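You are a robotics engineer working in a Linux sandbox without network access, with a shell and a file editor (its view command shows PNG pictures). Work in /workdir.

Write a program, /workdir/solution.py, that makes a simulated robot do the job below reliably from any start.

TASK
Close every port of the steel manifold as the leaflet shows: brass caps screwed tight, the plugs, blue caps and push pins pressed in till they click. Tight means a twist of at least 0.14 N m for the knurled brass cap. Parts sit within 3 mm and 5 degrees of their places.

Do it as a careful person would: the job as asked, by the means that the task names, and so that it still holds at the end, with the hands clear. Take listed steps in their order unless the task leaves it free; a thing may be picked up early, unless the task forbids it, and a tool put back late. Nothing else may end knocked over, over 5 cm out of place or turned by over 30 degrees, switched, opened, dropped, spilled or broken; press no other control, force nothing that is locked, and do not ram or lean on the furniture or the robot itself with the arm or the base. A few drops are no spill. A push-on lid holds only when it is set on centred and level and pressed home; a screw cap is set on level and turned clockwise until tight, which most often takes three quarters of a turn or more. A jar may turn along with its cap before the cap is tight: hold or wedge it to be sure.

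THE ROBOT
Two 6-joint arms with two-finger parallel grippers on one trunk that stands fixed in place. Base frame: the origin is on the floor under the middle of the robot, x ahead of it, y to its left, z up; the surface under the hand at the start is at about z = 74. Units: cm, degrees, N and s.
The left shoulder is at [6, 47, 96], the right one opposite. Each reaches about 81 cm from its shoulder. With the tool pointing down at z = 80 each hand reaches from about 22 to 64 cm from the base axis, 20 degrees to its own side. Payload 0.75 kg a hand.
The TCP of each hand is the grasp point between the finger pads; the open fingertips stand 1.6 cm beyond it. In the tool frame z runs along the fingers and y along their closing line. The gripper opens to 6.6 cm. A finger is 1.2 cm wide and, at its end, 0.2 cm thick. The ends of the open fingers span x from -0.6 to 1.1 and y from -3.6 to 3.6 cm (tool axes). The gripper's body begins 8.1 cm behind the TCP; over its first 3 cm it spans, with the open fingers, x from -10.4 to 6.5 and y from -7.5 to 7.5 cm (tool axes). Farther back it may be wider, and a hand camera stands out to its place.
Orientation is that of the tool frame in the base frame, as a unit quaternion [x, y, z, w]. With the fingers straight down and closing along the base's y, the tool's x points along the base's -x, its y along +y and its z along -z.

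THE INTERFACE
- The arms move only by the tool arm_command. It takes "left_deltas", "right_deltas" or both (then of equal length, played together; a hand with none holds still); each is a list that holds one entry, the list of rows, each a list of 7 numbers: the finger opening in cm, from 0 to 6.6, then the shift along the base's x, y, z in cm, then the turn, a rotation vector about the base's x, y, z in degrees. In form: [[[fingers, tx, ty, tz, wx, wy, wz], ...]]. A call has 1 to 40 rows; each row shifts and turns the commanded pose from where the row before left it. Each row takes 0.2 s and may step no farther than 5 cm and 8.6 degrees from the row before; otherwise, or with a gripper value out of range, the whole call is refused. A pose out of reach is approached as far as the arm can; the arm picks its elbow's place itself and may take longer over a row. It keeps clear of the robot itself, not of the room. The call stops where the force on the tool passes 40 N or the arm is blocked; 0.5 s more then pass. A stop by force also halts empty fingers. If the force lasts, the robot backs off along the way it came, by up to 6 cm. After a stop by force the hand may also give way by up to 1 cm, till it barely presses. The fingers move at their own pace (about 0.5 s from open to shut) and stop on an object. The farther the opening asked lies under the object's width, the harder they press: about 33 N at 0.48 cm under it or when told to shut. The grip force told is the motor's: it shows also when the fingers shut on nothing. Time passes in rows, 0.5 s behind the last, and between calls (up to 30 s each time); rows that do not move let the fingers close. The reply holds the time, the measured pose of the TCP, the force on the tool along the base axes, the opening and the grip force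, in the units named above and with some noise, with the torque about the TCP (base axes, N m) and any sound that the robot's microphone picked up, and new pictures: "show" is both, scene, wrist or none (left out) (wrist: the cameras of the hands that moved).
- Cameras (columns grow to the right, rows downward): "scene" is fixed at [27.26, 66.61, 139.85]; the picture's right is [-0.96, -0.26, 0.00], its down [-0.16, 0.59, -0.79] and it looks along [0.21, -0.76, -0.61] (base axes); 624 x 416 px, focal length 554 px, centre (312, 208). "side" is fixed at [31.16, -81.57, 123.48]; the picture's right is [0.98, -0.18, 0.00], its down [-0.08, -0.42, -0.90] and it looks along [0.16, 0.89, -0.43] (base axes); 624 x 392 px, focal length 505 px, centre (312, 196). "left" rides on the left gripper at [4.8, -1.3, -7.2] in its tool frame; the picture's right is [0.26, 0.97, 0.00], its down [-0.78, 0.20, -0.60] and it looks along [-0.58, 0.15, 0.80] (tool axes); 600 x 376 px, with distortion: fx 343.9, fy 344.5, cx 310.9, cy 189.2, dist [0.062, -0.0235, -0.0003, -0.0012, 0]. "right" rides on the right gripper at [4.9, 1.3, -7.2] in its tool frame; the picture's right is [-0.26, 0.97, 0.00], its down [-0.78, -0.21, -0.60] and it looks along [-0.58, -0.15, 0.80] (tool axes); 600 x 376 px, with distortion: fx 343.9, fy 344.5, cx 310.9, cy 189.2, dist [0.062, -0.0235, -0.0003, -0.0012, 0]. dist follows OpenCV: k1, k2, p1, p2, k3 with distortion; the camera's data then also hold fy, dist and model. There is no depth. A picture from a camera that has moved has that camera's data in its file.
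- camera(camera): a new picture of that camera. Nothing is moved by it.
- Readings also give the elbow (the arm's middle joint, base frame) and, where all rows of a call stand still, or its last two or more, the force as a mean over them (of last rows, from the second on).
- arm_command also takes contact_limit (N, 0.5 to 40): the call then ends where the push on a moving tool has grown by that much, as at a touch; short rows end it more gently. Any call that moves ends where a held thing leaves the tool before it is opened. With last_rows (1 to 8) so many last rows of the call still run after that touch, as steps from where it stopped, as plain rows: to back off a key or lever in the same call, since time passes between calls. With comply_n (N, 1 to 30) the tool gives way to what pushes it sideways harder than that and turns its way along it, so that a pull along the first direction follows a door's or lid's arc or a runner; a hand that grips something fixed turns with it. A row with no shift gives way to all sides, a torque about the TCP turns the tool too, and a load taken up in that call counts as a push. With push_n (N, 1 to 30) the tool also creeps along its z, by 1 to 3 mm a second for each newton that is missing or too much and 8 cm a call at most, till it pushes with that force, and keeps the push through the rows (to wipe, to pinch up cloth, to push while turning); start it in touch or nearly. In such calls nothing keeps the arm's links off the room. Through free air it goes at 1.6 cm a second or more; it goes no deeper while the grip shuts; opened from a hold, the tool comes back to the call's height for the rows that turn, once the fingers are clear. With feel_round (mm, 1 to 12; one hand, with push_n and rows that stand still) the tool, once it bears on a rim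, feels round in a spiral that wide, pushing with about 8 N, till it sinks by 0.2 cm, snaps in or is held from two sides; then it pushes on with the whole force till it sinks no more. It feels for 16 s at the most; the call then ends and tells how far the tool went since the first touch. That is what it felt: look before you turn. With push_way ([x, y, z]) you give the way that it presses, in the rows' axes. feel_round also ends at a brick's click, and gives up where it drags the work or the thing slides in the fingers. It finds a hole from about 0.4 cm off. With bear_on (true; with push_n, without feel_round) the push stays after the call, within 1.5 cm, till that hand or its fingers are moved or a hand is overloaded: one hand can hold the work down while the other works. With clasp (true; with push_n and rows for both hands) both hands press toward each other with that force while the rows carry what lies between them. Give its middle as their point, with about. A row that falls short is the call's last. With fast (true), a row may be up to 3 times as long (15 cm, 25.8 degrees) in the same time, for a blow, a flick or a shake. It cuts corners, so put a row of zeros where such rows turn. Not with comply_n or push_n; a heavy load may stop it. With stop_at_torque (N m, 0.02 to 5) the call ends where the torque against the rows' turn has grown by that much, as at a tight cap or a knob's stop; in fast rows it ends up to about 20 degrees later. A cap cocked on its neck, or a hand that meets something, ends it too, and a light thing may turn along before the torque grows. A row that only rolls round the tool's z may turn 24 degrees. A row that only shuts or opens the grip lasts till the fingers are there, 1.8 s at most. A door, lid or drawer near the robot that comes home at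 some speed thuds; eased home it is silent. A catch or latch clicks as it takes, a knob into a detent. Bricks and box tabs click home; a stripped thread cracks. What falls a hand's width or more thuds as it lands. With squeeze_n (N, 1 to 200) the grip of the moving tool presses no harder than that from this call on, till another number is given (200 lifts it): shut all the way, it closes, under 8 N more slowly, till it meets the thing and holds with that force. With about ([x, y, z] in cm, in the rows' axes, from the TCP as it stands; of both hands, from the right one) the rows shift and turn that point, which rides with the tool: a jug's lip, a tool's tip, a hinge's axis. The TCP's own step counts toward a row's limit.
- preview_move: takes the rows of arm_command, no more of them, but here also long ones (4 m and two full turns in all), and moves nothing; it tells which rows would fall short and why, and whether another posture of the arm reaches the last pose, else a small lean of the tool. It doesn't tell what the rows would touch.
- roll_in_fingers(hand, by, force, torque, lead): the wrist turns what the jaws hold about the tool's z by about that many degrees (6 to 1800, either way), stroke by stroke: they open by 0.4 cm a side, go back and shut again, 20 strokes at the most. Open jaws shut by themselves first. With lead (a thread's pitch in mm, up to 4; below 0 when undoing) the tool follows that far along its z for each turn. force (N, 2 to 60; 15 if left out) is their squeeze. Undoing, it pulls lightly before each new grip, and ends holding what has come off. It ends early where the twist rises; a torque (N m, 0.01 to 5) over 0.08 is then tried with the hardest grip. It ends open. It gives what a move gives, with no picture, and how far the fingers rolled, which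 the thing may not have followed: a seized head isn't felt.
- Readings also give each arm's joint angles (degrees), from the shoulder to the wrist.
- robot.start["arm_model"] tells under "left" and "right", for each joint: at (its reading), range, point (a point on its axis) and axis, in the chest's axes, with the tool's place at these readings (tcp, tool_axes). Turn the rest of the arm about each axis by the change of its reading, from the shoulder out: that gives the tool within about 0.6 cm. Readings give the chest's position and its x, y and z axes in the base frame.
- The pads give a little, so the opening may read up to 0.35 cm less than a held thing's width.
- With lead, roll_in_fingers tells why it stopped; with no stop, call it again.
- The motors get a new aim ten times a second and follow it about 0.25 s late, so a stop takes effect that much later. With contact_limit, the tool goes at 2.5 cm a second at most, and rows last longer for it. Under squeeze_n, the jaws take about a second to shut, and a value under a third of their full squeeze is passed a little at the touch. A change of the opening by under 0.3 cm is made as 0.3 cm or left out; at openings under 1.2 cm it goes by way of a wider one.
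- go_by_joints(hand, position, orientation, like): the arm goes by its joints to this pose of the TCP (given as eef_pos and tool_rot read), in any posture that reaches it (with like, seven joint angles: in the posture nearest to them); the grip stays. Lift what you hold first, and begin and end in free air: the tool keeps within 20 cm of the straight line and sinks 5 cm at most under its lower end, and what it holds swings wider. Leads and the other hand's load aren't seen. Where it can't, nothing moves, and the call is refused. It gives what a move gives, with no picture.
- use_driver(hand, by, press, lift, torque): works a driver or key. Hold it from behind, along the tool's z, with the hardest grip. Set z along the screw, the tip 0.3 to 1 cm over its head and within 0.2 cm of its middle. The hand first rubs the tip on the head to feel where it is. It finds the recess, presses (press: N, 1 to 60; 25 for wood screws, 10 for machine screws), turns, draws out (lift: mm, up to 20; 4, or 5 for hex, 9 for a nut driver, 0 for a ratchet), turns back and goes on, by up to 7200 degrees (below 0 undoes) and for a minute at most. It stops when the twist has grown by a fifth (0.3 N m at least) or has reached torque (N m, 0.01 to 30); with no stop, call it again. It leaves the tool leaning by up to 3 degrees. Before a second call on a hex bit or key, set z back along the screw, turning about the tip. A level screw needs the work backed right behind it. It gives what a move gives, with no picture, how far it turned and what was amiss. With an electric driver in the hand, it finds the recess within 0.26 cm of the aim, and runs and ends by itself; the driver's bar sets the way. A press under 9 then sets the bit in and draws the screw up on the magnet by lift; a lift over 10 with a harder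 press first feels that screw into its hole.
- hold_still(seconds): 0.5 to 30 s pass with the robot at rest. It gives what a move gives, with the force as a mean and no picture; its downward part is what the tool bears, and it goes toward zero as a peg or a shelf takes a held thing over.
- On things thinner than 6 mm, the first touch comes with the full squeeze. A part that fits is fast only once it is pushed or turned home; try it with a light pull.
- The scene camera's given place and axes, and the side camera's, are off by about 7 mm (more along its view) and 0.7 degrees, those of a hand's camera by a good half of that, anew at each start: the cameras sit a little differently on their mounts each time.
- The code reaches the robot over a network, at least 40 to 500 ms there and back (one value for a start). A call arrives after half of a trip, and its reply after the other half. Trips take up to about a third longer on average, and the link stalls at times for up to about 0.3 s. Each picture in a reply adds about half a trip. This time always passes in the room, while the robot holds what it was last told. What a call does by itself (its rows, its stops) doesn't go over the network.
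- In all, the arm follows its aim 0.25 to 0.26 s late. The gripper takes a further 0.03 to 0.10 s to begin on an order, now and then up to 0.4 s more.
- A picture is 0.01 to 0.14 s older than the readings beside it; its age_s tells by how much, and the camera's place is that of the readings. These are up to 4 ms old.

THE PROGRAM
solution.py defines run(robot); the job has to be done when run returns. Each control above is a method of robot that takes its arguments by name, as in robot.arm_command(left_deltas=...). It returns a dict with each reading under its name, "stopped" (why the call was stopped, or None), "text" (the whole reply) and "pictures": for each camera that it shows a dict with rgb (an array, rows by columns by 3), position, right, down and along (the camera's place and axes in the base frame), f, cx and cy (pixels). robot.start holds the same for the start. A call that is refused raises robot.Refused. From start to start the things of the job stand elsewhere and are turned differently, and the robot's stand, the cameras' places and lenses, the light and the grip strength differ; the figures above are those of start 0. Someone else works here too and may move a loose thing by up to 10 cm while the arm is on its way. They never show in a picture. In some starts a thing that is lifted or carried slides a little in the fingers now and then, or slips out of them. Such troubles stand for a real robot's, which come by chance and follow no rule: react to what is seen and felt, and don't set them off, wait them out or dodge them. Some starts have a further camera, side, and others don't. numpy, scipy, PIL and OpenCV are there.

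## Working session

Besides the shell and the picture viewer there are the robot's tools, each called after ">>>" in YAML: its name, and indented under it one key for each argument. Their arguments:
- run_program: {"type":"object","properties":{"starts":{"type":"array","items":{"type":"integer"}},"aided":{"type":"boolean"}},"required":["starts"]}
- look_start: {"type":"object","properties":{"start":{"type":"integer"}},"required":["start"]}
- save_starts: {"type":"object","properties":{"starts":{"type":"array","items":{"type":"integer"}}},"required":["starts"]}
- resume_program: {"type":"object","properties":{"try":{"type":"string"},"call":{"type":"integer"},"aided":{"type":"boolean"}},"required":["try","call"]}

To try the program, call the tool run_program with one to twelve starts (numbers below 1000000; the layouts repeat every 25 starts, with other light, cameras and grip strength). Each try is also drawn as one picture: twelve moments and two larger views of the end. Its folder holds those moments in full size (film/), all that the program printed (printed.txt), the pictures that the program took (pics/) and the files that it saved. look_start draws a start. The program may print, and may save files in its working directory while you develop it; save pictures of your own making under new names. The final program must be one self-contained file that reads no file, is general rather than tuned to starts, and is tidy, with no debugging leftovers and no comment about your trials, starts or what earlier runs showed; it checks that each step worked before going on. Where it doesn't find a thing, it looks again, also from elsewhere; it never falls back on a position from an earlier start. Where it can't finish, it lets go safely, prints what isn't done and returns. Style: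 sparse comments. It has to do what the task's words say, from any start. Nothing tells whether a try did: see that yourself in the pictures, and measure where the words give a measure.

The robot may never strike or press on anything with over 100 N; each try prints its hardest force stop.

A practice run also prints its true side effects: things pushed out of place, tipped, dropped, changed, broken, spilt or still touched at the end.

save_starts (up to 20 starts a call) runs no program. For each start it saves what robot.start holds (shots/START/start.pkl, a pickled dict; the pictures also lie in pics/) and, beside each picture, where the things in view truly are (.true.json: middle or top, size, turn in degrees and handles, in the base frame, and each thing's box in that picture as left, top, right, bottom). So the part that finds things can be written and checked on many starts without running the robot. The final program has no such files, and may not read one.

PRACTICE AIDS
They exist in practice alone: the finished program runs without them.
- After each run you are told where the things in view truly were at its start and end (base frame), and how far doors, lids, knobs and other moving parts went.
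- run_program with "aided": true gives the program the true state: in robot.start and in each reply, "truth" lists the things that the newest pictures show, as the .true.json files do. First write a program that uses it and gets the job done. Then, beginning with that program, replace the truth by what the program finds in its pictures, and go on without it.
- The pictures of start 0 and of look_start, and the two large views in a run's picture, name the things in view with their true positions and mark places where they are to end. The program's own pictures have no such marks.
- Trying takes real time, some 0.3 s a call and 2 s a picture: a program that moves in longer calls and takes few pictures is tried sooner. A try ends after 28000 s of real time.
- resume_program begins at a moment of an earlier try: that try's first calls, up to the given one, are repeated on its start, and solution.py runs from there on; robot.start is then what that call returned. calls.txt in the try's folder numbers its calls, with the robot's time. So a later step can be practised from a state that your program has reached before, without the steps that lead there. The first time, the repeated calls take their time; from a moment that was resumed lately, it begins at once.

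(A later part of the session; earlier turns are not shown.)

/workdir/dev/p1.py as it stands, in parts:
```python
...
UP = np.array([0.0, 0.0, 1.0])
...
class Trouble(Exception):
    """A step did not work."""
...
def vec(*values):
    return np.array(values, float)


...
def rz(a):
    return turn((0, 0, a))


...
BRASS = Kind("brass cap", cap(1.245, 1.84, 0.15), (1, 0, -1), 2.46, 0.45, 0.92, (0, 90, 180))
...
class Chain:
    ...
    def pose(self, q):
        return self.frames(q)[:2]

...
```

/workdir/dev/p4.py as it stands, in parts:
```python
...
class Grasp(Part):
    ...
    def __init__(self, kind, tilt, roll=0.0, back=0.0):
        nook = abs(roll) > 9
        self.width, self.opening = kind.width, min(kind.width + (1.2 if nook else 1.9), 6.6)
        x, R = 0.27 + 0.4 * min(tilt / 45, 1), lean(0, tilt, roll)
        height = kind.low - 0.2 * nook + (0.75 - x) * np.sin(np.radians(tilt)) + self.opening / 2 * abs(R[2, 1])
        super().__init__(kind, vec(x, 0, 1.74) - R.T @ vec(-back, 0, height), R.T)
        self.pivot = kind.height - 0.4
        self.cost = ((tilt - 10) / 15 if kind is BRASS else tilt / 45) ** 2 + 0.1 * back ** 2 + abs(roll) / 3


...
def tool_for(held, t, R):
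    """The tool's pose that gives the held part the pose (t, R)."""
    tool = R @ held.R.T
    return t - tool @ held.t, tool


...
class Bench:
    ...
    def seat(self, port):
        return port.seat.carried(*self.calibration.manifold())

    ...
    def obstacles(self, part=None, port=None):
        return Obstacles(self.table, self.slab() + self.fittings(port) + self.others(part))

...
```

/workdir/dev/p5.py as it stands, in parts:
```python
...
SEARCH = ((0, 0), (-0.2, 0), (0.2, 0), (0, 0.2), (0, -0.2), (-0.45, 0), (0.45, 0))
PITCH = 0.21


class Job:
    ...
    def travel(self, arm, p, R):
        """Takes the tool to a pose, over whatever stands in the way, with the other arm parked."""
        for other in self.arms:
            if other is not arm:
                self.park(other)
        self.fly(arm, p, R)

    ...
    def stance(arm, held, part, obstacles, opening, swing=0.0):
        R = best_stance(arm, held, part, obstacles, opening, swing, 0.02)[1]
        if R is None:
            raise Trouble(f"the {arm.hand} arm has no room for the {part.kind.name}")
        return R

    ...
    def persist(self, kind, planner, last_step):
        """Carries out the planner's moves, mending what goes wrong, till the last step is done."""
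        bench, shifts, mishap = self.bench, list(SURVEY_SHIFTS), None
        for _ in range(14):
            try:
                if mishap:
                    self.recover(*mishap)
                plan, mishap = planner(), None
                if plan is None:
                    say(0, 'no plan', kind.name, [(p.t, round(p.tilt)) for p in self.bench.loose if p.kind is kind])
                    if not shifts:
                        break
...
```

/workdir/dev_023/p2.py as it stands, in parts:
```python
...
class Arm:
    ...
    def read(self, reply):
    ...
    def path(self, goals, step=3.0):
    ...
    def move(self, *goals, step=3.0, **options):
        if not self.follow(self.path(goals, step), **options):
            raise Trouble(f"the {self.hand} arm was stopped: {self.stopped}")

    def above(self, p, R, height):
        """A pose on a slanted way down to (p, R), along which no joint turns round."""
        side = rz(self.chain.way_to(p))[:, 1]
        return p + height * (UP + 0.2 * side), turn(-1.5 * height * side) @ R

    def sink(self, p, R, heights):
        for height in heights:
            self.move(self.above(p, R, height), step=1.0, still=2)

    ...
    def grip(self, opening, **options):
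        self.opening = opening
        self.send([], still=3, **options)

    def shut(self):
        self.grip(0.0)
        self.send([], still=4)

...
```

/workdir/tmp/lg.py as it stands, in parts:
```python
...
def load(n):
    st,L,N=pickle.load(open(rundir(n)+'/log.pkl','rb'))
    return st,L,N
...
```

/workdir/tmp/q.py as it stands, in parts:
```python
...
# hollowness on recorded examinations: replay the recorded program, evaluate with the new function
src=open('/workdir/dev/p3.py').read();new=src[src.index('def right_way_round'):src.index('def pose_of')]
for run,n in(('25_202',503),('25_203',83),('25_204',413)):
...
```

>>> run_program:
  starts: [200,218,212,213,214,215,216,217]
  aided: true

```text
start 200: the program ran to its end; ended at 1439 s after 826 calls; force stops 0; side effects: none; picture: runs/026_start200/film.png
truly, at the start (base frame, cm): valve face cover middle [59.0, 23.6, 74.7], turned -94.0 degrees; large port plug middle [68.7, -9.1, 75.3], turned -77.0 degrees; large port plug middle [68.7, -19.7, 75.3], turned -106.0 degrees; small port plug middle [54.7, -17.3, 75.3], turned -106.0 degrees; small port plug middle [60.0, -24.0, 75.3], turned -63.0 degrees; small port plug middle [58.0, -33.4, 75.3], turned -85.0 degrees; thread cap middle [41.6, -13.2, 74.8], turned -110.0 degrees; thread cap middle [49.0, -28.6, 74.8], turned -75.0 degrees; knurled brass cap middle [35.6, 11.0, 74.9], turned -79.0 degrees; knurled brass cap middle [48.2, 23.0, 74.9], turned -63.0 degrees; push pin middle [67.0, 28.2, 76.2], turned -80.0 degrees; push pin middle [67.8, 23.9, 76.2], turned -80.0 degrees; push pin holder middle [67.4, 26.0, 75.3], turned -80.0 degrees; steel manifold middle [55.7, 1.0, 77.3], turned -90.0 degrees
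truly, at the end (base frame, cm): valve face cover middle [58.7, 1.0, 79.2], turned -90.0 degrees; large port plug middle [58.7, -8.8, 78.7], turned 9.0 degrees; large port plug middle [58.7, 10.8, 78.7], turned -36.0 degrees; small port plug middle [52.5, 1.0, 78.7], turned -93.0 degrees; small port plug middle [52.5, 4.6, 78.7], turned 9.0 degrees; small port plug middle [52.5, -2.6, 78.7], turned -53.0 degrees; thread cap middle [58.7, 7.0, 80.2], turned -92.0 degrees; thread cap middle [58.7, -5.0, 80.2], turned 36.0 degrees; knurled brass cap middle [52.5, -8.6, 80.2], turned -58.0 degrees; knurled brass cap middle [52.5, 10.6, 80.2], turned -26.0 degrees; push pin middle [58.7, 3.2, 79.6], turned -104.0 degrees; push pin middle [58.7, -1.2, 79.5], turned -122.0 degrees
[668] missed T [0.07 0.04 0.8 ]
[826] doubts []
calls 826 cpu 42

start 218: the program ran to its end; ended at 1703 s after 828 calls; force stops 0; side effects: none; picture: runs/026_start218/film.png
truly, at the start (base frame, cm): valve face cover middle [54.9, 22.6, 74.7], turned -115.0 degrees; large port plug middle [68.8, -10.3, 75.3], turned -96.0 degrees; large port plug middle [67.8, -23.9, 75.3], turned -64.0 degrees; small port plug middle [52.8, -17.6, 75.3], turned -71.0 degrees; small port plug middle [67.9, -15.9, 75.3], turned -103.0 degrees; small port plug middle [57.8, -17.6, 75.3], turned -118.0 degrees; thread cap middle [42.9, -18.7, 74.8], turned -80.0 degrees; thread cap middle [38.3, -25.1, 74.8], turned -114.0 degrees; knurled brass cap middle [38.5, 14.3, 74.9], turned -86.0 degrees; knurled brass cap middle [44.8, 16.8, 74.9], turned -62.0 degrees; push pin middle [69.1, 27.5, 76.2], turned -109.0 degrees; push pin middle [67.7, 23.3, 76.2], turned -109.0 degrees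; steel manifold middle [55.7, 1.0, 77.3], turned -90.0 degrees
truly, at the end (base frame, cm): valve face cover middle [58.7, 1.0, 79.2], turned 90.0 degrees; large port plug middle [58.7, -8.8, 78.7], turned -65.0 degrees; large port plug middle [58.7, 10.8, 78.7], turned -13.0 degrees; small port plug middle [52.5, 1.0, 78.7], turned -56.0 degrees; small port plug middle [52.5, -2.6, 78.7], turned -96.0 degrees; small port plug middle [52.5, 4.6, 78.7], turned -78.0 degrees; thread cap middle [58.7, 7.0, 80.2], turned -53.0 degrees; thread cap middle [58.7, -5.0, 80.2], turned 142.0 degrees; knurled brass cap middle [52.5, -8.6, 80.2], turned -63.0 degrees; knurled brass cap middle [52.5, 10.6, 80.2], turned -17.0 degrees; push pin middle [58.7, -1.2, 79.6], turned -124.0 degrees; push pin middle [58.7, 3.2, 79.6], turned -126.0 degrees
[352] TROUBLE the cover is no longer where it was
[365] examined cover 3 0.94 [58.85 31.51 73.98] 0.0 0.0 TRUE-me [ 0.05 -0.09  0.  ] z[74.0, 75.4] yaw -115.0 tilt 0
[828] doubts []
calls 828 cpu 56

start 212: the program ran to its end; ended at 1446 s after 821 calls; force stops 0; side effects: none; picture: runs/026_start212/film.png
truly, at the start (base frame, cm): valve face cover middle [56.9, 18.9, 74.7], turned -105.0 degrees; large port plug middle [64.2, -15.7, 75.3], turned -90.0 degrees; large port plug middle [60.9, -23.8, 75.3], turned -93.0 degrees; small port plug middle [51.5, -22.0, 75.3], turned -64.0 degrees; small port plug middle [46.4, -21.7, 75.3], turned -85.0 degrees; small port plug middle [65.9, -28.1, 75.3], turned -121.0 degrees; thread cap middle [43.4, -12.7, 74.8], turned -108.0 degrees; thread cap middle [48.6, -28.5, 74.8], turned -122.0 degrees; knurled brass cap middle [49.7, 18.6, 74.9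], turned -66.0 degrees; knurled brass cap middle [43.5, 18.9, 74.9], turned -111.0 degrees; push pin middle [66.1, 23.7, 76.2], turned -54.0 degrees; push pin middle [68.7, 20.2, 76.2], turned -54.0 degrees; steel manifold middle [55.7, 1.0, 77.3], turned -90.0 degrees; push pin holder middle [67.4, 22.0, 75.3], turned -54.0 degrees
truly, at the end (base frame, cm): valve face cover middle [58.7, 1.0, 79.2], turned -91.0 degrees; large port plug middle [58.7, -8.8, 78.7], turned -80.0 degrees; large port plug middle [58.7, 10.8, 78.7], turned -48.0 degrees; small port plug middle [52.5, -2.6, 78.7], turned -49.0 degrees; small port plug middle [52.5, 1.0, 78.7], turned 12.0 degrees; small port plug middle [52.5, 4.6, 78.7], turned -95.0 degrees; thread cap middle [58.7, 7.0, 80.2], turned -93.0 degrees; thread cap middle [58.7, -5.0, 80.2], turned 166.0 degrees; knurled brass cap middle [52.5, -8.6, 80.2], turned -110.0 degrees; knurled brass cap middle [52.5, 10.6, 80.2], turned -67.0 degrees; push pin middle [58.7, 3.2, 79.5], turned -78.0 degrees; push pin middle [58.7, -1.2, 79.6], turned -72.0 degrees
[200] TROUBLE the brass cap is no longer where it was
[213] examined brass cap 3 0.91 [51.48 27.92 74.04] 0.0 0.0 TRUE-me [ 0.01 -0.02 -0.02] z[74.0, 75.8] yaw -100.0 tilt 0
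[821] doubts []
calls 821 cpu 46

start 213: the program ran to its end; ended at 1498 s after 793 calls; force stops 0; side effects: none; picture: runs/026_start213/film.png
truly, at the start (base frame, cm): valve face cover middle [57.8, 25.7, 74.7], turned -78.0 degrees; large port plug middle [66.0, -17.3, 75.3], turned -94.0 degrees; large port plug middle [62.4, -28.1, 75.3], turned -92.0 degrees; small port plug middle [57.4, -17.6, 75.3], turned -101.0 degrees; small port plug middle [60.1, -23.1, 75.3], turned -54.0 degrees; small port plug middle [53.6, -29.9, 75.3], turned -53.0 degrees; thread cap middle [42.6, -14.1, 74.8], turned -85.0 degrees; thread cap middle [48.2, -23.4, 74.8], turned -123.0 degrees; knurled brass cap middle [42.6, 18.6, 74.9], turned -91.0 degrees; knurled brass cap middle [48.3, 20.0, 74.9], turned -121.0 degrees; push pin middle [68.0, 26.7, 76.2], turned -109.0 degrees; push pin middle [66.6, 22.5, 76.2], turned -109.0 degrees; steel manifold middle [55.7, 1.0, 77.3], turned -90.0 degrees; push pin holder middle [67.3, 24.6, 75.3], turned -109.0 degrees
truly, at the end (base frame, cm): valve face cover middle [58.7, 1.0, 79.2], turned -90.0 degrees; large port plug middle [58.7, -8.8, 78.7], turned -81.0 degrees; large port plug middle [58.7, 10.8, 78.7], turned -29.0 degrees; small port plug middle [52.5, 4.6, 78.7], turned -116.0 degrees; small port plug middle [52.5, 1.0, 78.7], turned -32.0 degrees; small port plug middle [52.5, -2.6, 78.7], turned -26.0 degrees; thread cap middle [58.7, 7.0, 80.2], turned -58.0 degrees; thread cap middle [58.7, -5.0, 80.2], turned -22.0 degrees; knurled brass cap middle [52.5, 10.6, 80.2], turned -45.0 degrees; knurled brass cap middle [52.5, -8.6, 80.2], turned -121.0 degrees; push pin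 middle [58.7, -1.2, 79.6], turned -125.0 degrees; push pin middle [58.7, 3.2, 79.6], turned -131.0 degrees
[793] doubts []
calls 793 cpu 43

start 214: the program ran to its end; ended at 1494 s after 813 calls; force stops 0; side effects: none; picture: runs/026_start214/film.png
truly, at the start (base frame, cm): valve face cover middle [52.5, 25.2, 74.7], turned -103.0 degrees; large port plug middle [62.5, -20.1, 75.3], turned -101.0 degrees; large port plug middle [64.1, -30.3, 75.3], turned -99.0 degrees; small port plug middle [52.8, -21.4, 75.3], turned -94.0 degrees; small port plug middle [60.9, -14.4, 75.3], turned -72.0 degrees; small port plug middle [54.8, -27.6, 75.3], turned -83.0 degrees; thread cap middle [41.0, -6.4, 74.8], turned -55.0 degrees; thread cap middle [41.0, -22.4, 74.8], turned -63.0 degrees; knurled brass cap middle [46.1, 13.6, 74.9], turned -58.0 degrees; knurled brass cap middle [55.2, 32.3, 74.9], turned -106.0 degrees; push pin middle [66.9, 28.4, 76.2], turned -84.0 degrees; push pin middle [67.3, 24.0, 76.2], turned -84.0 degrees; steel manifold middle [55.7, 1.0, 77.3], turned -90.0 degrees; push pin holder middle [67.1, 26.2, 75.3], turned -84.0 degrees
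truly, at the end (base frame, cm): valve face cover middle [58.7, 1.0, 79.2], turned -90.0 degrees; large port plug middle [58.7, -8.8, 78.7], turned -85.0 degrees; large port plug middle [58.7, 10.8, 78.7], turned -52.0 degrees; small port plug middle [52.5, 1.0, 78.7], turned -22.0 degrees; small port plug middle [52.5, 4.6, 78.7], turned -59.0 degrees; small port plug middle [52.5, -2.6, 78.7], turned -55.0 degrees; thread cap middle [58.7, 7.0, 80.2], turned -46.0 degrees; thread cap middle [58.7, -5.0, 80.2], turned 51.0 degrees; knurled brass cap middle [52.5, 10.6, 80.2], turned -10.0 degrees; knurled brass cap middle [52.5, -8.6, 80.2], turned -121.0 degrees; push pin middle [58.7, 3.2, 79.6], turned -106.0 degrees; push pin middle [58.7, -1.2, 79.6], turned -121.0 degrees
[711] missed A [0.07 0.08 0.85]
[813] doubts []
calls 813 cpu 40

start 215: the program ran to its end; ended at 1678 s after 887 calls; force stops 0; side effects: none; picture: runs/026_start215/film.png
truly, at the start (base frame, cm): valve face cover middle [57.3, 18.9, 74.7], turned -64.0 degrees; large port plug middle [67.5, -16.9, 75.3], turned -81.0 degrees; large port plug middle [65.0, -22.3, 75.3], turned -75.0 degrees; small port plug middle [55.9, -17.5, 75.3], turned -68.0 degrees; small port plug middle [43.1, -11.0, 75.3], turned -84.0 degrees; small port plug middle [60.9, -34.2, 75.3], turned -55.0 degrees; thread cap middle [46.6, -19.0, 74.8], turned -102.0 degrees; thread cap middle [48.7, -29.5, 74.8], turned -82.0 degrees; knurled brass cap middle [41.9, 10.7, 74.9], turned -87.0 degrees; knurled brass cap middle [54.2, 28.9, 74.9], turned -88.0 degrees; push pin middle [67.2, 21.2, 76.2], turned -93.0 degrees; push pin middle [66.9, 16.8, 76.2], turned -93.0 degrees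; steel manifold middle [55.7, 1.0, 77.3], turned -90.0 degrees; push pin holder middle [67.1, 19.0, 75.3], turned -93.0 degrees
truly, at the end (base frame, cm): valve face cover middle [58.7, 1.0, 79.2], turned -90.0 degrees; large port plug middle [58.7, -8.8, 78.7], turned -49.0 degrees; large port plug middle [58.7, 10.8, 78.7], turned -35.0 degrees; small port plug middle [52.5, 1.0, 78.7], turned -53.0 degrees; small port plug middle [52.5, 4.6, 78.7], turned -60.0 degrees; small port plug middle [52.5, -2.6, 78.7], turned -16.0 degrees; thread cap middle [58.7, -5.0, 80.2], turned -14.0 degrees; thread cap middle [58.7, 7.0, 80.2], turned -33.0 degrees; knurled brass cap middle [52.5, 10.6, 80.2], turned -32.0 degrees; knurled brass cap middle [52.5, -8.6, 80.2], turned -101.0 degrees; push pin middle [58.7, -1.2, 79.6], turned -117.0 degrees; push pin middle [58.7, 3.2, 79.6], turned -105.0 degrees
[202] TROUBLE the brass cap is no longer where it was
[213] examined brass cap 3 0.93 [58.95 29.01 74.04] 0.0 0.0 TRUE-me [-0.1  -0.05 -0.02] z[74.0, 75.8] yaw -88.0 tilt 0
[761] missed A [-0.1   0.01  0.85]
[859] again B [0.22 0.13 0.26]
[887] doubts []
calls 887 cpu 59

start 216: the program ran to its end; ended at 1577 s after 827 calls; force stops 0; side effects: none; picture: runs/026_start216/film.png
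truly, at the start (base frame, cm): valve face cover middle [54.1, 25.3, 74.7], turned -59.0 degrees; large port plug middle [68.2, -18.4, 75.3], turned -110.0 degrees; large port plug middle [62.9, -16.0, 75.3], turned -81.0 degrees; small port plug middle [46.5, -20.2, 75.3], turned -107.0 degrees; small port plug middle [59.4, -23.7, 75.3], turned -116.0 degrees; small port plug middle [61.5, -31.8, 75.3], turned -91.0 degrees; thread cap middle [51.5, -14.0, 74.8], turned -88.0 degrees; thread cap middle [39.7, -24.2, 74.8], turned -105.0 degrees; knurled brass cap middle [45.7, 8.0, 74.9], turned -75.0 degrees; knurled brass cap middle [43.7, 23.6, 74.9], turned -71.0 degrees; push pin middle [63.3, 27.0, 76.2], turned -70.0 degrees; push pin middle [64.9, 22.9, 76.2], turned -70.0 degrees; steel manifold middle [55.7, 1.0, 77.3], turned -90.0 degrees; push pin holder middle [64.1, 25.0, 75.3], turned -70.0 degrees
truly, at the end (base frame, cm): valve face cover middle [58.7, 1.0, 79.2], turned -90.0 degrees; large port plug middle [58.7, -8.8, 78.7], turned -97.0 degrees; large port plug middle [58.7, 10.8, 78.7], turned -45.0 degrees; small port plug middle [52.5, 4.6, 78.7], turned -3.0 degrees; small port plug middle [52.5, 1.0, 78.7], turned -95.0 degrees; small port plug middle [52.5, -2.6, 78.7], turned -56.0 degrees; thread cap middle [58.7, -5.0, 80.2], turned -121.0 degrees; thread cap middle [58.7, 7.0, 80.2], turned -68.0 degrees; knurled brass cap middle [52.5, 10.6, 80.2], turned -49.0 degrees; knurled brass cap middle [52.5, -8.6, 80.2], turned -71.0 degrees; push pin middle [58.7, -1.2, 79.6], turned -43.0 degrees; push pin middle [58.7, 3.2, 79.6], turned -95.0 degrees; push pin holder middle [64.1, 24.6, 75.3], turned -72.0 degrees
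[827] doubts []
calls 827 cpu 51

start 217: the program ran to its end; ended at 1535 s after 806 calls; force stops 0; side effects: none; picture: runs/026_start217/film.png
truly, at the start (base frame, cm): valve face cover middle [56.4, 26.6, 74.7], turned -100.0 degrees; large port plug middle [63.4, -18.5, 75.3], turned -87.0 degrees; large port plug middle [64.4, -24.2, 75.3], turned -93.0 degrees; small port plug middle [48.9, -13.9, 75.3], turned -72.0 degrees; small port plug middle [57.0, -18.1, 75.3], turned -109.0 degrees; small port plug middle [60.7, -33.2, 75.3], turned -99.0 degrees; thread cap middle [37.9, -15.8, 74.8], turned -116.0 degrees; thread cap middle [48.8, -23.0, 74.8], turned -57.0 degrees; knurled brass cap middle [37.6, 17.1, 74.9], turned -89.0 degrees; knurled brass cap middle [48.1, 19.6, 74.9], turned -111.0 degrees; push pin middle [64.5, 22.3, 76.2], turned -93.0 degrees; push pin middle [64.3, 17.9, 76.2], turned -93.0 degrees; steel manifold middle [55.7, 1.0, 77.3], turned -90.0 degrees; push pin holder middle [64.4, 20.1, 75.3], turned -93.0 degrees
truly, at the end (base frame, cm): valve face cover middle [58.7, 1.0, 79.2], turned -90.0 degrees; large port plug middle [58.7, -8.8, 78.7], turned -72.0 degrees; large port plug middle [58.7, 10.8, 78.7], turned -45.0 degrees; small port plug middle [52.5, -2.6, 78.7], turned -57.0 degrees; small port plug middle [52.5, 4.6, 78.7], turned -130.0 degrees; small port plug middle [52.5, 1.0, 78.7], turned -68.0 degrees; thread cap middle [58.7, 7.0, 80.2], turned -96.0 degrees; thread cap middle [58.7, -5.0, 80.2], turned -124.0 degrees; knurled brass cap middle [52.5, -8.6, 80.2], turned -75.0 degrees; knurled brass cap middle [52.5, 10.6, 80.2], turned -71.0 degrees; push pin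 middle [58.7, -1.2, 79.6], turned -77.0 degrees; push pin middle [58.7, 3.2, 79.6], turned -103.0 degrees
[472] missed left pin hole [-0.1  -0.22  1.92]
[806] doubts []
calls 806 cpu 41
```

```bash
cd /workdir; grep -H "held 2.5" runs/026*/said.txt | sed -E 's/ +/ /g; s/runs.026_start//; s/.said.txt//' | cut -c1-170 | head -12; echo; grep -h twists runs/026*/said.txt; echo; grep -H -E "held 1 " runs/026*/said.txt | sed -E 's/\[ +/[/g' | awk '{gsub(/[\[\]]/,""); if ($6^2+$8^2>0.02) print}' | sed -E 's/ +/ /g; s/runs.026_start//; s/.said.txt//' | cut -c1-150 | head -20
```

```text
200:[392] held 2.5 49 0.64 [-0. 0.01 0.03 0.15 -1.26 -0.11] at [59.55 -0.66 85.41] TRUE-me [-0.1 0.08 -0.02] z[83.4, 86.6] yaw -122.0 tilt 7
200:[716] held 2.5 58 0.87 [ 0.02 0.05 -0.01 -1.54 0.16 1.07] at [ 60.06 -23.75 77.24] TRUE-me [-0.03 -0.02 -0.1 ] z[77.1, 79.8] yaw -63.0 tilt 3
213:[422] held 2.5 26 0.41 [ 0.59 0.03 -0.2 0.39 -20.54 -0.21] at [58.99 -0.5 84.83] TRUE-me [ 0.14 -0.13 0.13] z[83.0, 86.2] yaw -129.0 tilt 5
213:[424] held 2.5 29 0.42 [ 0.14 -0. 0.34 0.47 8.56 -0.51] at [59.41 -0.66 83.57] TRUE-me [-0.04 -0.01 0.33] z[81.9, 85.0] yaw -128.0 tilt 3
215:[443] held 2.5 35 0.55 [ 0.11 -0.01 -0.31 0.23 -1.14 -0.15] at [59.16 -0.05 85.25] TRUE-me [ 0.2 -0.18 -0.1 ] z[83.2, 86.4] yaw -113.0 tilt 7
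215:[445] held 2.5 44 0.71 [ 0.03 0.01 -0.04 0.41 -1.35 -0.36] at [59.01 -0.32 83.78] TRUE-me [ 0.07 -0.03 -0.02] z[81.8, 85.0] yaw -114.0 tilt 5
215:[476] held 2.5 28 0.47 [ 0.11 0.02 0.1 -0.68 -3.58 0.45] at [66.69 17.47 79.37] TRUE-me [-0.12 -0.06 0.18] z[77.7, 80.8] yaw -93.0 tilt 1
216:[423] held 2.5 29 0.44 [-0.02 0.01 0.01 0.16 1.66 -0.16] at [59.38 -0.95 85. ] TRUE-me [-0.04 0.06 -0.04] z[82.9, 86.1] yaw -43.0 tilt 5
216:[425] held 2.5 34 0.4 [ 0.98 -0.05 -1.57 0.86 -26.37 -0.48] at [58.1 0.05 84.31] TRUE-me [ 1.13 -0.93 -0.5 ] z[81.9, 85.0] yaw -43.0 tilt 4
217:[424] held 2.5 42 0.63 [ 0.02 -0.01 -0.04 0.2 0.17 -0.24] at [59.87 -0.96 85.27] TRUE-me [ 0.06 -0.08 -0.07] z[83.2, 86.4] yaw -77.0 tilt 6
218:[422] held 2.5 10 0.13 [ 0.71 -0.04 -0.56 1.26 -20.4 -0.68] at [58.52 -0.21 84.92] TRUE-me [ 0.47 -0.4 0.02] z[83.0, 86.2] yaw -129.0 tilt 7
218:[424] held 2.5 15 0.29 [ 0.11 0.03 0.09 0.09 -6.46 -0.07] at [59.03 -0.86 83.85] TRUE-me [-0.18 0.07 0.12] z[82.0, 85.1] yaw -129.0 tilt 5

[187] twists 17 12 8 17 17 14 12 12 8 14 27 26 31 32
[330] twists 27 26 32 25 35 28 23 27 32 27 49 39 35 34
[187] twists 15 5 17 17 15 13 19 17 11 11 34 26 28 29
[380] twists 21 24 30 21 25 30 22 20 23 22 32 36 42 45
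[187] twists 20 10 17 18 13 11 10 7 17 11 30 29 30 31
[360] twists 26 19 19 21 13 17 17 30 22 21 41 26 29 32
[187] twists 10 8 14 15 12 13 15 10 13 10 33 38 37 37
[360] twists 16 23 15 27 20 19 21 16 20 23 37 33 42 36
[189] twists 11 10 16 9 15 13 10 11 11 13 30 20 16 21
[381] twists 16 20 16 21 13 21 13 13 15 17 33 22 21 24
[188] twists 10 16 21 21 20 16 11 21 18 19 35 33 40 34
[361] twists 20 17 17 18 16 18 21 16 18 21 33 48 37 42
[189] twists 12 17 18 14 13 19 13 11 15 16 30 30 33 36
[362] twists 19 27 27 21 19 21 25 23 20 19 38 36 36 49
[187] twists 14 12 11 13 14 15 12 8 9 15 33 22 24 23
[338] twists 39 41 41 48 43 42 37 45 44 43 46 49 41 51 52

200:620 held 1 86 0.77 0.13 -0.13 0.06 10.01 2.11 -1.77 at 68.91 -8.79 77.17 TRUE-me -0.03 -0.01 -0.11 z76.7, 80.0 yaw -78.0 tilt 11
215:862 held 1 34 0.81 0.05 -0. -0.17 0. 6.09 0. at 52.63 -2.07 80.1 TRUE-me -0.01 -0.08 0.05 z80.0, 82.8 yaw -20.0 tilt 6
218:806 held 1 45 0.8 0.19 0.01 0.17 -0.03 -0.47 0.03 at 52.22 -2.16 81.34 TRUE-me 0.01 -0.01 -0.07 z81.1, 83.9 yaw -96.0 tilt 5
```

```bash
cd /workdir; W=130 tmp/sd 26_215 835 887 'entry|lower|press|again|SEATED'; echo; W=130 tmp/sd 26_217 455 490 'held|entry|lower|press|missed|SEATED';echo;  W=150 tmp/sd 26_216 340 460 'PLAN|pin|grip|sink 0 '
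```

```text
[847] entry [0.08 -0.13 1.05]
[848] lower 0.82 [0.03 0.04 1.01] 
[849] lower 0.55 [0.15 0.12 1.] 
[850] press 2 [0.17 0.16 0.89] None
[851] press 5 [0.18 0.16 0.87] None
[852] press 8 [0.17 0.14 0.53] None
[853] press 8 [0.18 0.14 0.48] None
[854] press 11 [0.19 0.18 0.45] None
[855] press 14 [0.21 0.17 0.33] None
[856] press 17 [0.22 0.16 0.31] None
[857] press 20 [0.21 0.17 0.3] None
[858] press 23 [0.21 0.15 0.29] None
[859] press 26 [0.22 0.13 0.26] None
[859] again B [0.22 0.13 0.26]
[872] entry [-0.02 0.1 1.32]
[873] lower 0.82 [-0.01 -0.03 0.9] 
[874] lower 0.55 [0.01 -0.02 0.87] 
[875] press 2 [0.01 -0.03 0.76] None
[876] press 5 [0.01 -0.02 0.56] None
[877] press 8 [0.02 0. 0.4] None
[878] press 8 [0.01 0. 0.4] None
[879] press 11 [0.01 -0.02 0.39] None
[880] press 14 [-0. -0.1 0.02] heard: snap None
[885] SEATED B 39 0.95 [-0.02 0.02 -0.03] TRUE-me [0.02 -0.02 0.05] z[77.4, 80.0] yaw -16.0 tilt 0

[458] held 1 38 0.64 [0.01 0.02 0. -0.03 1.86 0.01] at [65.33 17.62 79.88] TRUE-me [-0.03 -0.12 0.02] z[78.0, 81.1] yaw -93.0 tilt
[462] held 1 35 0.6 [-0.04 0.02 0.09 -0.06 -1.56 0.04] at [60.09 3.33 84.91] TRUE-me [-0.14 0.04 -0.01] z[82.9, 86.2] yaw -106.0 t
[464] held 1 48 0.81 [0.01 -0. -0.03 0.03 0.18 -0.03] at [59.68 3.06 84.02] TRUE-me [-0.11 -0.01 -0.02] z[82.0, 85.2] yaw -106.0 t
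[466] held 1 51 0.84 [0.01 -0.01 -0.01 0.09 1.75 -0.07] at [59.57 3.02 82.84] TRUE-me [0.01 0.02 0.06] z[80.9, 84.0] yaw -107.0 ti
[468] held 1 48 0.8 [0.01 0. -0.02 -0.05 -2.04 0.03] at [59.39 2.88 82.24] TRUE-me [-0.03 -0.02 0.07] z[80.3, 83.4] yaw -106.0 til
[469] entry [-0.2 -0.34 1.93]
[470] lower 1.58 [-0.03 -0.36 1.93] 
[471] press 2 [-0.03 -0.31 1.92] None
[472] press 5 [-0.1 -0.22 1.92] None
[472] missed left pin hole [-0.1 -0.22 1.92]
[476] held 1 46 0.77 [-0.01 -0.01 0.01 -0. 0.5 0.] at [59.62 3.35 83.12] TRUE-me [-0.04 0. -0.01] z[81.2, 84.3] yaw -106.0 tilt 2
[478] held 1 46 0.78 [0.01 -0. -0.02 0.08 0.95 -0.06] at [59.21 3.22 81.89] TRUE-me [-0.02 -0.07 0.02] z[79.9, 83.0] yaw -106.0 ti
[479] entry [-0.13 0.17 1.74]
[480] lower 1.58 [-0.16 0.07 1.76] 
[481] lower 1.27 [-0.1 0.09 1.49] 
[482] lower 0.95 [-0.06 0.07 1.32] 
[483] press 2 [-0.07 0.1 1.23] None
[484] press 5 [-0.26 0.31 0.88] None
[485] press 8 [-0.1 0.15 0.55] None
[486] press 11 [-0.06 0.13 -0.12] heard: snap None

[366] PLAN cover 13.59 left 36.96 [54.35 25.13 74.05] None
[379] sink 0 133 0.89 [0.02 0. -0.01 0. 0. -0.11] at [54.23 24.98 74.05] TRUE-me [0.03 0.13 0.01] z[74.0, 75.4] yaw -59.0 tilt 0
[381] gripped 4.71 off [-0.19 -0.01 0.01] [0.19 -0.06 0.08]
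[403] PLAN push pin 5.76 left 44.0 [63.27 26.83 76.67] None
[406] pin 12 0.86 [0.09 -0.01 -0.] TRUE-me [0.02 -0.09 -0.03] z[74.7, 77.7] yaw -70.0 tilt 0
[415] sink 0 29 0.71 [0. 0.01 -0.02 -0. -0. 0.] at [63.53 26.73 76.68] TRUE-me [-0.08 0.04 -0.02] z[74.7, 77.7] yaw -70.0 tilt 0
[417] gripped 1.25 off [0.03 -0. 0.01] [-0.03 0.4 -0.03]
[440] SEATED right pin hole 36 0.88 [-0.01 -0.05 0.02] TRUE-me [0. 0.05 0.05] z[78.0, 81.1] yaw -44.0 tilt 1
[440] PLAN push pin 4.54 left 36.0 [64.85 22.74 76.69] None
[443] pin 15 1.0 [0.08 -0.16 -0.] TRUE-me [0.05 -0.04 -0.03] z[74.7, 77.7] yaw -70.0 tilt 0
[452] sink 0 31 0.76 [-0.01 -0.02 -0.01 -0. -0. 0.] at [65.09 22.69 76.7] TRUE-me [-0.04 -0.02 -0.03] z[74.7, 77.7] yaw -70.0 tilt 0
[454] gripped 1.25 off [-0.03 -0. -0.09] [-0.08 -0.03 -0.11]
```

```bash
cd /workdir; python3 - <<'E'
import sys;sys.path.insert(0,'tmp')
from lg import *
for d in sorted(glob.glob('runs/019_*')+glob.glob('runs/02[56]_*')):
    st,L,N=pickle.load(open(d+'/log.pkl','rb'))
    o=[]
    for h in('left','right'):
        f=[l[3][h+'_gripper_force'] for l in L if l[1] in('fit M1','fit M2') and 2.2<l[3][h+'_grip_width']<2.5]
        o.append(round(float(np.median(f)),1) if f else None)
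    print(d[-3:],o,end='; ')
E
python3 - <<'E'
def sub(f,a,b,n=1):
    s=open('/workdir/dev/'+f).read();assert a in s,(f,a);open('/workdir/dev/'+f,'w').write(s.replace(a,b) if n==0 else s.replace(a,b,n))
sub('p4.py','((tilt - 10) / 15 if kind is BRASS','((tilt - 10) / 9 if kind is BRASS')
sub('p5.py','for _ in range(14):','for _ in range(ATTEMPTS):')
sub('p5.py','PITCH = 0.21\n','PITCH = 0.21\nATTEMPTS = 16\n')
E
cat > dev/x2.py <<'E'

DROPS = {'M1': 3, 'M2': 2, 'valve face': 3}
ATTEMPTS = 30
_fit_into = Job.fit_into
def fit_into(self, arm, port):
    if DROPS.get(port.name):
        DROPS[port.name] -= 1
        rng = np.random.default_rng(int(abs(arm.q).sum() * 1000))
        bench = self.bench
        R = self.stance(arm, arm.held, bench.seat(port), bench.obstacles(None, port), port.kind.width + 1, port.swing)
        entry = tool_for(arm.held, bench.seat(port).t + port.depth * UP, rz(port.swing) @ R)
        goal = arm.above(*entry, 4.4)
        if rng.uniform() < 0.25:
            self.travel(arm, *goal)
            h = rng.uniform(1, 4); arm.sink(*entry, [h]); arm.grip(min(arm.width + 1.0, 6.6)); where = f'over port {h:.1f}'
            p, R0 = arm.pose(); arm.move((p + 3 * UP, R0))
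        else:
            p, R0 = arm.pose()
            arm.move((vec(*p[:2], goal[0][2] - 2), R0), step=1.5)
            poses = arm.path([goal], 2.0)
            k = int(rng.uniform(0.0, 0.9) * len(poses))
            if k: arm.move(*poses[:k])
            where = f'at {arm.pose()[0].round()}'
            arm.opening = min(arm.width + 1.0, 6.6)
            arm.move(*poses[k:k + 4])
        arm.shut()
        raise Trouble('drop ' + where)
    return _fit_into(self, arm, port)
Job.fit_into = fit_into
STEPS = STEPS[:2]
E
dev/mk p1.py p2.py p3.py p4.py p5.py x2.py
```

```text
100 [23.0, 23.0]; 106 [33.0, 33.0]; 107 [33.0, 32.9]; 108 [29.9, 30.0]; 110 [25.9, 25.9]; 111 [33.1, 33.0]; 202 [28.0, 27.9]; 203 [33.0, 32.9]; 204 [33.0, 33.0]; 200 [23.0, 22.9]; 212 [24.0, 24.1]; 213 [27.0, 27.0]; 214 [33.0, 33.0]; 215 [26.0, 26.0]; 216 [33.0, 33.0]; 217 [33.0, 33.0]; 218 [33.0, 33.0]; 
```

>>> run_program:
  starts: [205,206,207,208]
  aided: true

```text
start 205: the program ran to its end; ended at 2720 s after 1134 calls; force stops 11, the hardest at 42 N; side effects: none; picture: runs/027_start205/film.png
truly, at the start (base frame, cm): valve face cover middle [55.8, 24.7, 74.7], turned -88.0 degrees; large port plug middle [63.2, -14.4, 75.3], turned -77.0 degrees; large port plug middle [62.8, -29.3, 75.3], turned -94.0 degrees; small port plug middle [53.6, -17.0, 75.3], turned -68.0 degrees; small port plug middle [42.7, -24.9, 75.3], turned -128.0 degrees; small port plug middle [55.1, -31.4, 75.3], turned -100.0 degrees; thread cap middle [45.2, -9.2, 74.8], turned -71.0 degrees; thread cap middle [49.7, -29.6, 74.8], turned -90.0 degrees; knurled brass cap middle [44.3, 21.1, 74.9], turned -114.0 degrees; knurled brass cap middle [48.6, 26.6, 74.9], turned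 -54.0 degrees; push pin middle [71.5, 26.4, 76.2], turned -89.0 degrees; push pin middle [71.6, 22.0, 76.2], turned -89.0 degrees; steel manifold middle [55.7, 1.0, 77.3], turned -90.0 degrees; push pin holder middle [71.5, 24.2, 75.3], turned -89.0 degrees
truly, at the end (base frame, cm): valve face cover middle [56.2, 18.9, 74.7], turned -110.0 degrees; large port plug middle [63.2, -14.4, 75.3], turned -77.0 degrees; large port plug middle [62.8, -29.3, 75.3], turned -94.0 degrees; small port plug middle [53.6, -17.0, 75.3], turned -68.0 degrees; small port plug middle [42.7, -24.9, 75.3], turned -128.0 degrees; small port plug middle [55.1, -31.4, 75.3], turned -100.0 degrees; thread cap middle [45.2, -9.2, 74.8], turned -71.0 degrees; thread cap middle [49.7, -29.6, 74.8], turned -90.0 degrees; knurled brass cap middle [52.5, -8.6, 80.2], turned -176.0 degrees; knurled brass cap middle [52.5, 10.6, 80.2], turned 59.0 degrees; push pin middle [71.5, 26.4, 76.2], turned -89.0 degrees; push pin middle [71.6, 22.0, 76.2], turned -89.0 degrees
 0.91 [47.84  5.42 73.97] 0.0 0.0 TRUE-me [-0.01 -0.05 -0.02] z[74.0, 75.8] yaw 53.0 tilt 0
[337] TROUBLE the left arm was stopped: stopped in row 2 (left hand): the force on the tool passed its limit at 40
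[348] examined brass cap 3 0.91 [47.83  5.43 73.97] 0.0 0.0 TRUE-me [ 0.   -0.05 -0.02] z[74.0, 75.8] yaw 53.0 tilt 0
[357] TROUBLE the left arm was stopped: stopped in row 2 (left hand): the force on the tool passed its limit at 42
[368] examined brass cap 3 0.9 [47.85  5.44 73.97] 0.0 0.0 TRUE-me [-0.02 -0.06 -0.02] z[74.0, 75.8] yaw 53.0 tilt 0
[375] TROUBLE the left arm was stopped: stopped in row 5 (left hand): the force on the tool passed its limit at 40
[386] examined brass cap 3 0.9 [47.85  5.43 73.97] 0.0 0.0 TRUE-me [-0.02 -0.05 -0.02] z[74.0, 75.8] yaw 53.0 tilt 0
[393] TROUBLE the left arm was stopped: stopped in row 5 (left hand): the force on the tool passed its limit at 40
[404] examined brass cap 3 0.9 [47.84  5.45 73.97] 0.0 0.0 TRUE-me [-0.01 -0.07 -0.02] z[74.0, 75.8] yaw 53.0 tilt 0
[411] TROUBLE the left arm was stopped: stopped in row 5 (left hand): the force on the tool passed its limit at 40
[422] examined brass cap 3 0.9 [47.84  5.44 73.97] 0.0 0.0 TRUE-me [-0.01 -0.07 -0.02] z[74.0, 75.8] yaw 53.0 tilt 0
[429] TROUBLE the left arm was stopped: stopped in row 5 (left hand): the force on the tool passed its limit at 40
[440] examined brass cap 3 0.91 [47.84  5.43 73.97] 0.0 0.0 TRUE-me [-0.01 -0.06 -0.02] z[74.0, 75.8] yaw 53.0 tilt 0
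[447] TROUBLE the left arm was stopped: stopped in row 5 (left hand): the force on the tool passed its limit at 40
[458] examined brass cap 3 0.91 [47.82  5.41 73.97] 0.0 0.0 TRUE-me [ 0.01 -0.04 -0.02] z[74.0, 75.8] yaw 53.0 tilt 0
[600] no plan brass cap []
[657] TROUBLE drop at [36.  1. 86.]
[669] examined brass cap 3 0.89 [39.31  6.09 75.79] 180.0 176.0 TRUE-me [-0.09 -0.01 -0.02] z[74.0, 75.8] yaw 92.0 tilt 180
[705] examined brass cap 3 0.77 [33.68  4.93 75.2 ] 90.0 -140.0 TRUE-me [-0.06 -0.16  0.05] z[73.5, 77.0] yaw 130.0 tilt 90
[740] examined brass cap 3 0.89 [33.57  4.38 73.95] 0.0 0.0 TRUE-me [-0.04 -0.09 -0.02] z[74.0, 75.8] yaw 161.0 tilt 0
[760] TROUBLE drop at [34.  5. 86.]
[772] examined brass cap 3 0.89 [34.61  5.33 73.95] 0.0 0.0 TRUE-me [ 0.01 -0.05 -0.02] z[74.0, 75.8] yaw 161.0 tilt 0
[936] TROUBLE drop at [56. 22. 84.]
[997] no plan cover []
[1050] no plan cover []
[1082] no plan cover []
[1134] no plan cover []
FAILED no cover could be brought to its place
calls 1134 cpu 112

start 206: the program ran to its end; ended at 741 s after 361 calls; force stops 0; side effects: none; picture: runs/027_start206/film.png
truly, at the start (base frame, cm): valve face cover middle [55.3, 21.2, 74.7], turned -72.0 degrees; large port plug middle [65.5, -16.4, 75.3], turned -98.0 degrees; large port plug middle [67.8, -25.0, 75.3], turned -96.0 degrees; small port plug middle [49.6, -16.8, 75.3], turned -96.0 degrees; small port plug middle [57.3, -19.3, 75.3], turned -113.0 degrees; small port plug middle [68.1, -29.9, 75.3], turned -58.0 degrees; thread cap middle [37.0, -7.9, 74.8], turned -92.0 degrees; thread cap middle [36.2, -15.5, 74.8], turned -94.0 degrees; knurled brass cap middle [38.3, 15.3, 74.9], turned -55.0 degrees; knurled brass cap middle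 [39.9, 26.2, 74.9], turned -55.0 degrees; push pin middle [64.2, 21.3, 76.2], turned -94.0 degrees; push pin middle [64.0, 16.9, 76.2], turned -94.0 degrees; steel manifold middle [55.7, 1.0, 77.3], turned -90.0 degrees; push pin holder middle [64.1, 19.1, 75.3], turned -94.0 degrees
truly, at the end (base frame, cm): valve face cover middle [55.3, 21.2, 74.7], turned -72.0 degrees; large port plug middle [65.5, -16.4, 75.3], turned -98.0 degrees; large port plug middle [67.8, -25.0, 75.3], turned -96.0 degrees; small port plug middle [49.6, -16.8, 75.3], turned -96.0 degrees; small port plug middle [57.3, -19.3, 75.3], turned -113.0 degrees; small port plug middle [68.1, -29.9, 75.3], turned -58.0 degrees; thread cap middle [37.0, -7.9, 74.8], turned -92.0 degrees; thread cap middle [36.2, -15.5, 74.8], turned -94.0 degrees; knurled brass cap middle [35.7, 5.4, 75.2], turned -33.0 degrees; knurled brass cap middle [35.8, 7.8, 75.3], turned 147.0 degrees; push pin middle [64.2, 21.3, 76.2], turned -94.0 degrees; push pin middle [64.0, 16.9, 76.2], turned -94.0 degrees; push pin holder middle [64.1, 19.1, 75.3], turned -94.0 degrees
[71] TROUBLE drop at [50. 12. 86.]
[82] examined brass cap 3 0.86 [46.9  13.87 75.84] 180.0 176.0 TRUE-me [ 0.05 -0.   -0.02] z[74.0, 75.8] yaw 140.0 tilt 180
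[166] TROUBLE drop at [50. 14. 86.]
[177] examined brass cap 3 0.92 [49.68 23.29 74.  ] 0.0 0.0 TRUE-me [ 0.01 -0.   -0.02] z[74.0, 75.8] yaw -20.0 tilt 0
[197] TROUBLE drop at [51. 16. 86.]
[208] examined brass cap 3 0.88 [51.21 16.64 75.24] 90.0 120.0 TRUE-me [-0.02  0.05  0.05] z[73.5, 77.0] yaw 35.0 tilt 90
[271] no plan brass cap []
[299] no plan brass cap []
[327] no plan brass cap []
[361] no plan brass cap []
FAILED no brass cap could be brought to its place
calls 361 cpu 43

start 207: the program ran to its end; ended at 1687 s after 828 calls; force stops 0; side effects: none; picture: runs/027_start207/film.png
truly, at the start (base frame, cm): valve face cover middle [58.7, 26.8, 74.7], turned -88.0 degrees; large port plug middle [65.2, -15.1, 75.3], turned -113.0 degrees; large port plug middle [62.7, -21.3, 75.3], turned -104.0 degrees; small port plug middle [43.0, -7.4, 75.3], turned -84.0 degrees; small port plug middle [54.6, -23.3, 75.3], turned -93.0 degrees; small port plug middle [48.6, -21.2, 75.3], turned -118.0 degrees; thread cap middle [44.7, -16.5, 74.8], turned -109.0 degrees; thread cap middle [46.0, -27.5, 74.8], turned -99.0 degrees; knurled brass cap middle [46.1, 20.2, 74.9], turned -87.0 degrees; knurled brass cap middle [50.6, 30.2, 74.9], turned -107.0 degrees; push pin middle [68.1, 25.5, 76.2], turned -93.0 degrees; push pin middle [67.9, 21.1, 76.2], turned -93.0 degrees; steel manifold middle [55.7, 1.0, 77.3], turned -90.0 degrees
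truly, at the end (base frame, cm): valve face cover middle [60.1, 19.7, 74.7], turned 97.0 degrees; large port plug middle [65.2, -15.1, 75.3], turned -113.0 degrees; large port plug middle [62.7, -21.3, 75.3], turned -104.0 degrees; small port plug middle [43.0, -7.4, 75.3], turned -84.0 degrees; small port plug middle [54.6, -23.3, 75.3], turned -93.0 degrees; small port plug middle [48.6, -21.2, 75.3], turned -118.0 degrees; thread cap middle [44.7, -16.5, 74.8], turned -109.0 degrees; thread cap middle [46.0, -27.5, 74.8], turned -99.0 degrees; knurled brass cap middle [52.5, -8.6, 80.2], turned 100.0 degrees; knurled brass cap middle [52.5, 10.6, 80.2], turned -16.0 degrees; push pin middle [68.1, 25.5, 76.2], turned -93.0 degrees; push pin middle [67.9, 21.1, 76.2], turned -93.0 degrees; push pin holder middle [68.0, 23.3, 75.3], turned -93.0 degrees; steel manifold middle [55.7, 1.0, 77.3], turned -90.0 degrees; leaflet middle [80.0, -4.1, 87.3], turned -92.0 degrees
[71] TROUBLE drop at [48. 17. 85.]
[82] examined brass cap 3 0.92 [48.42 16.36 73.97] 0.0 0.0 TRUE-me [ 0.1  -0.   -0.02] z[74.0, 75.8] yaw -73.0 tilt 0
[102] TROUBLE drop at [52. 20. 86.]
[113] examined brass cap 3 0.91 [51.21 18.05 73.97] 0.0 0.0 TRUE-me [ 0.1  -0.07 -0.02] z[74.0, 75.8] yaw -83.0 tilt 0
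[133] TROUBLE drop at [53. 12. 87.]
[150] examined brass cap 3 0.9 [55.34 27.72 75.22] 90.0 28.0 TRUE-me [ 0.13 -0.06  0.05] z[73.5, 77.0] yaw 120.0 tilt 90
[186] examined brass cap 3 0.93 [33.3   2.38 73.97] 0.0 0.0 TRUE-me [ 0.07  0.03 -0.02] z[74.0, 75.8] yaw -78.0 tilt 0
[217] again M1 [ 0.22 -0.71  1.16]
[400] TROUBLE drop over port 1.1
[411] examined brass cap 3 0.78 [51.68 -4.38 80.36] 180.0 172.0 TRUE-me [-0.02  0.04 -0.02] z[78.5, 80.3] yaw 77.0 tilt 180
[447] examined brass cap 3 0.82 [35.6   6.78 75.26] 90.0 -120.0 TRUE-me [-0.01 -0.09  0.05] z[73.6, 77.0] yaw 149.0 tilt 90
[482] examined brass cap 3 0.92 [35.15  6.17 74.02] 0.0 0.0 TRUE-me [-0.03  0.02 -0.02] z[74.0, 75.8] yaw 68.0 tilt 0
[503] TROUBLE drop at [39.  4. 86.]
[515] examined brass cap 3 0.92 [39.76  4.08 74.02] 0.0 0.0 TRUE-me [-0.03  0.03 -0.02] z[74.0, 75.8] yaw 72.0 tilt 0
[679] TROUBLE drop at [60. 15. 85.]
[740] no plan cover []
[793] no plan cover []
[814] examined cover 2 0.92 [60.36 19.09 74.63] 180.0 -84.0 TRUE-me [-0.5   0.6   0.82] z[74.0, 75.4] yaw 97.0 tilt 180
[814] no plan cover [(array([60.36, 19.09, 74.63]), 180)]
[828] examined cover 2 0.96 [59.92 19.71 75.45] 180.0 -84.0 TRUE-me [-0.06 -0.02 -0.  ] z[74.0, 75.4] yaw 97.0 tilt 180
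[828] no plan cover [(array([60.36, 19.09, 74.63]), 180), (array([59.92, 19.71, 75.45]), 180)]
FAILED no cover could be brought to its place
calls 828 cpu 70

start 208: the program ran to its end; ended at 283 s after 149 calls; force stops 0; side effects: none; picture: runs/027_start208/film.png
truly, at the start (base frame, cm): valve face cover middle [50.3, 26.2, 74.7], turned -122.0 degrees; large port plug middle [65.7, -12.2, 75.3], turned -80.0 degrees; large port plug middle [64.7, -29.9, 75.3], turned -110.0 degrees; small port plug middle [54.9, -15.5, 75.3], turned -127.0 degrees; small port plug middle [46.6, -19.8, 75.3], turned -55.0 degrees; small port plug middle [57.2, -27.1, 75.3], turned -91.0 degrees; thread cap middle [45.9, -12.0, 74.8], turned -125.0 degrees; thread cap middle [38.4, -19.9, 74.8], turned -55.0 degrees; knurled brass cap middle [36.9, 7.0, 74.9], turned -68.0 degrees; knurled brass cap middle [60.7, 30.8, 74.9], turned -124.0 degrees; push pin middle [70.9, 24.7, 76.2], turned -108.0 degrees; push pin middle [69.6, 20.5, 76.2], turned -108.0 degrees; steel manifold middle [55.7, 1.0, 77.3], turned -90.0 degrees; push pin holder middle [70.3, 22.6, 75.3], turned -108.0 degrees
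truly, at the end (base frame, cm): valve face cover middle [50.3, 26.2, 74.7], turned -122.0 degrees; large port plug middle [65.7, -12.2, 75.3], turned -80.0 degrees; large port plug middle [64.7, -29.9, 75.3], turned -110.0 degrees; small port plug middle [54.9, -15.5, 75.3], turned -127.0 degrees; small port plug middle [46.6, -19.8, 75.3], turned -55.0 degrees; small port plug middle [57.2, -27.1, 75.3], turned -91.0 degrees; thread cap middle [45.9, -12.0, 74.8], turned -125.0 degrees; thread cap middle [38.4, -19.9, 74.8], turned -55.0 degrees; knurled brass cap middle [48.0, 1.6, 75.2], turned -62.0 degrees; knurled brass cap middle [60.7, 30.8, 74.9], turned -124.0 degrees; push pin middle [70.9, 24.7, 76.2], turned -108.0 degrees; push pin middle [69.6, 20.5, 76.2], turned -108.0 degrees
[71] TROUBLE drop at [47. 10. 86.]
[84] examined brass cap 3 0.88 [46.67  1.34 75.24] 90.0 28.0 TRUE-me [-0.02 -0.   -0.05] z[73.8, 76.7] yaw -62.0 tilt 90
[84] no plan brass cap [(array([60.29, 30.88, 74.  ]), 0), (array([46.67,  1.34, 75.24]), 90)]
[105] no plan brass cap [(array([46.67,  1.34, 75.24]), 90), (array([60.29, 30.9 , 74.  ]), 0)]
[127] no plan brass cap [(array([46.67,  1.34, 75.24]), 90), (array([60.46, 30.89, 74.  ]), 0)]
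[149] no plan brass cap [(array([46.67,  1.34, 75.24]), 90), (array([60.28, 30.95, 74.  ]), 0)]
FAILED no brass cap could be brought to its place
calls 149 cpu 15
```

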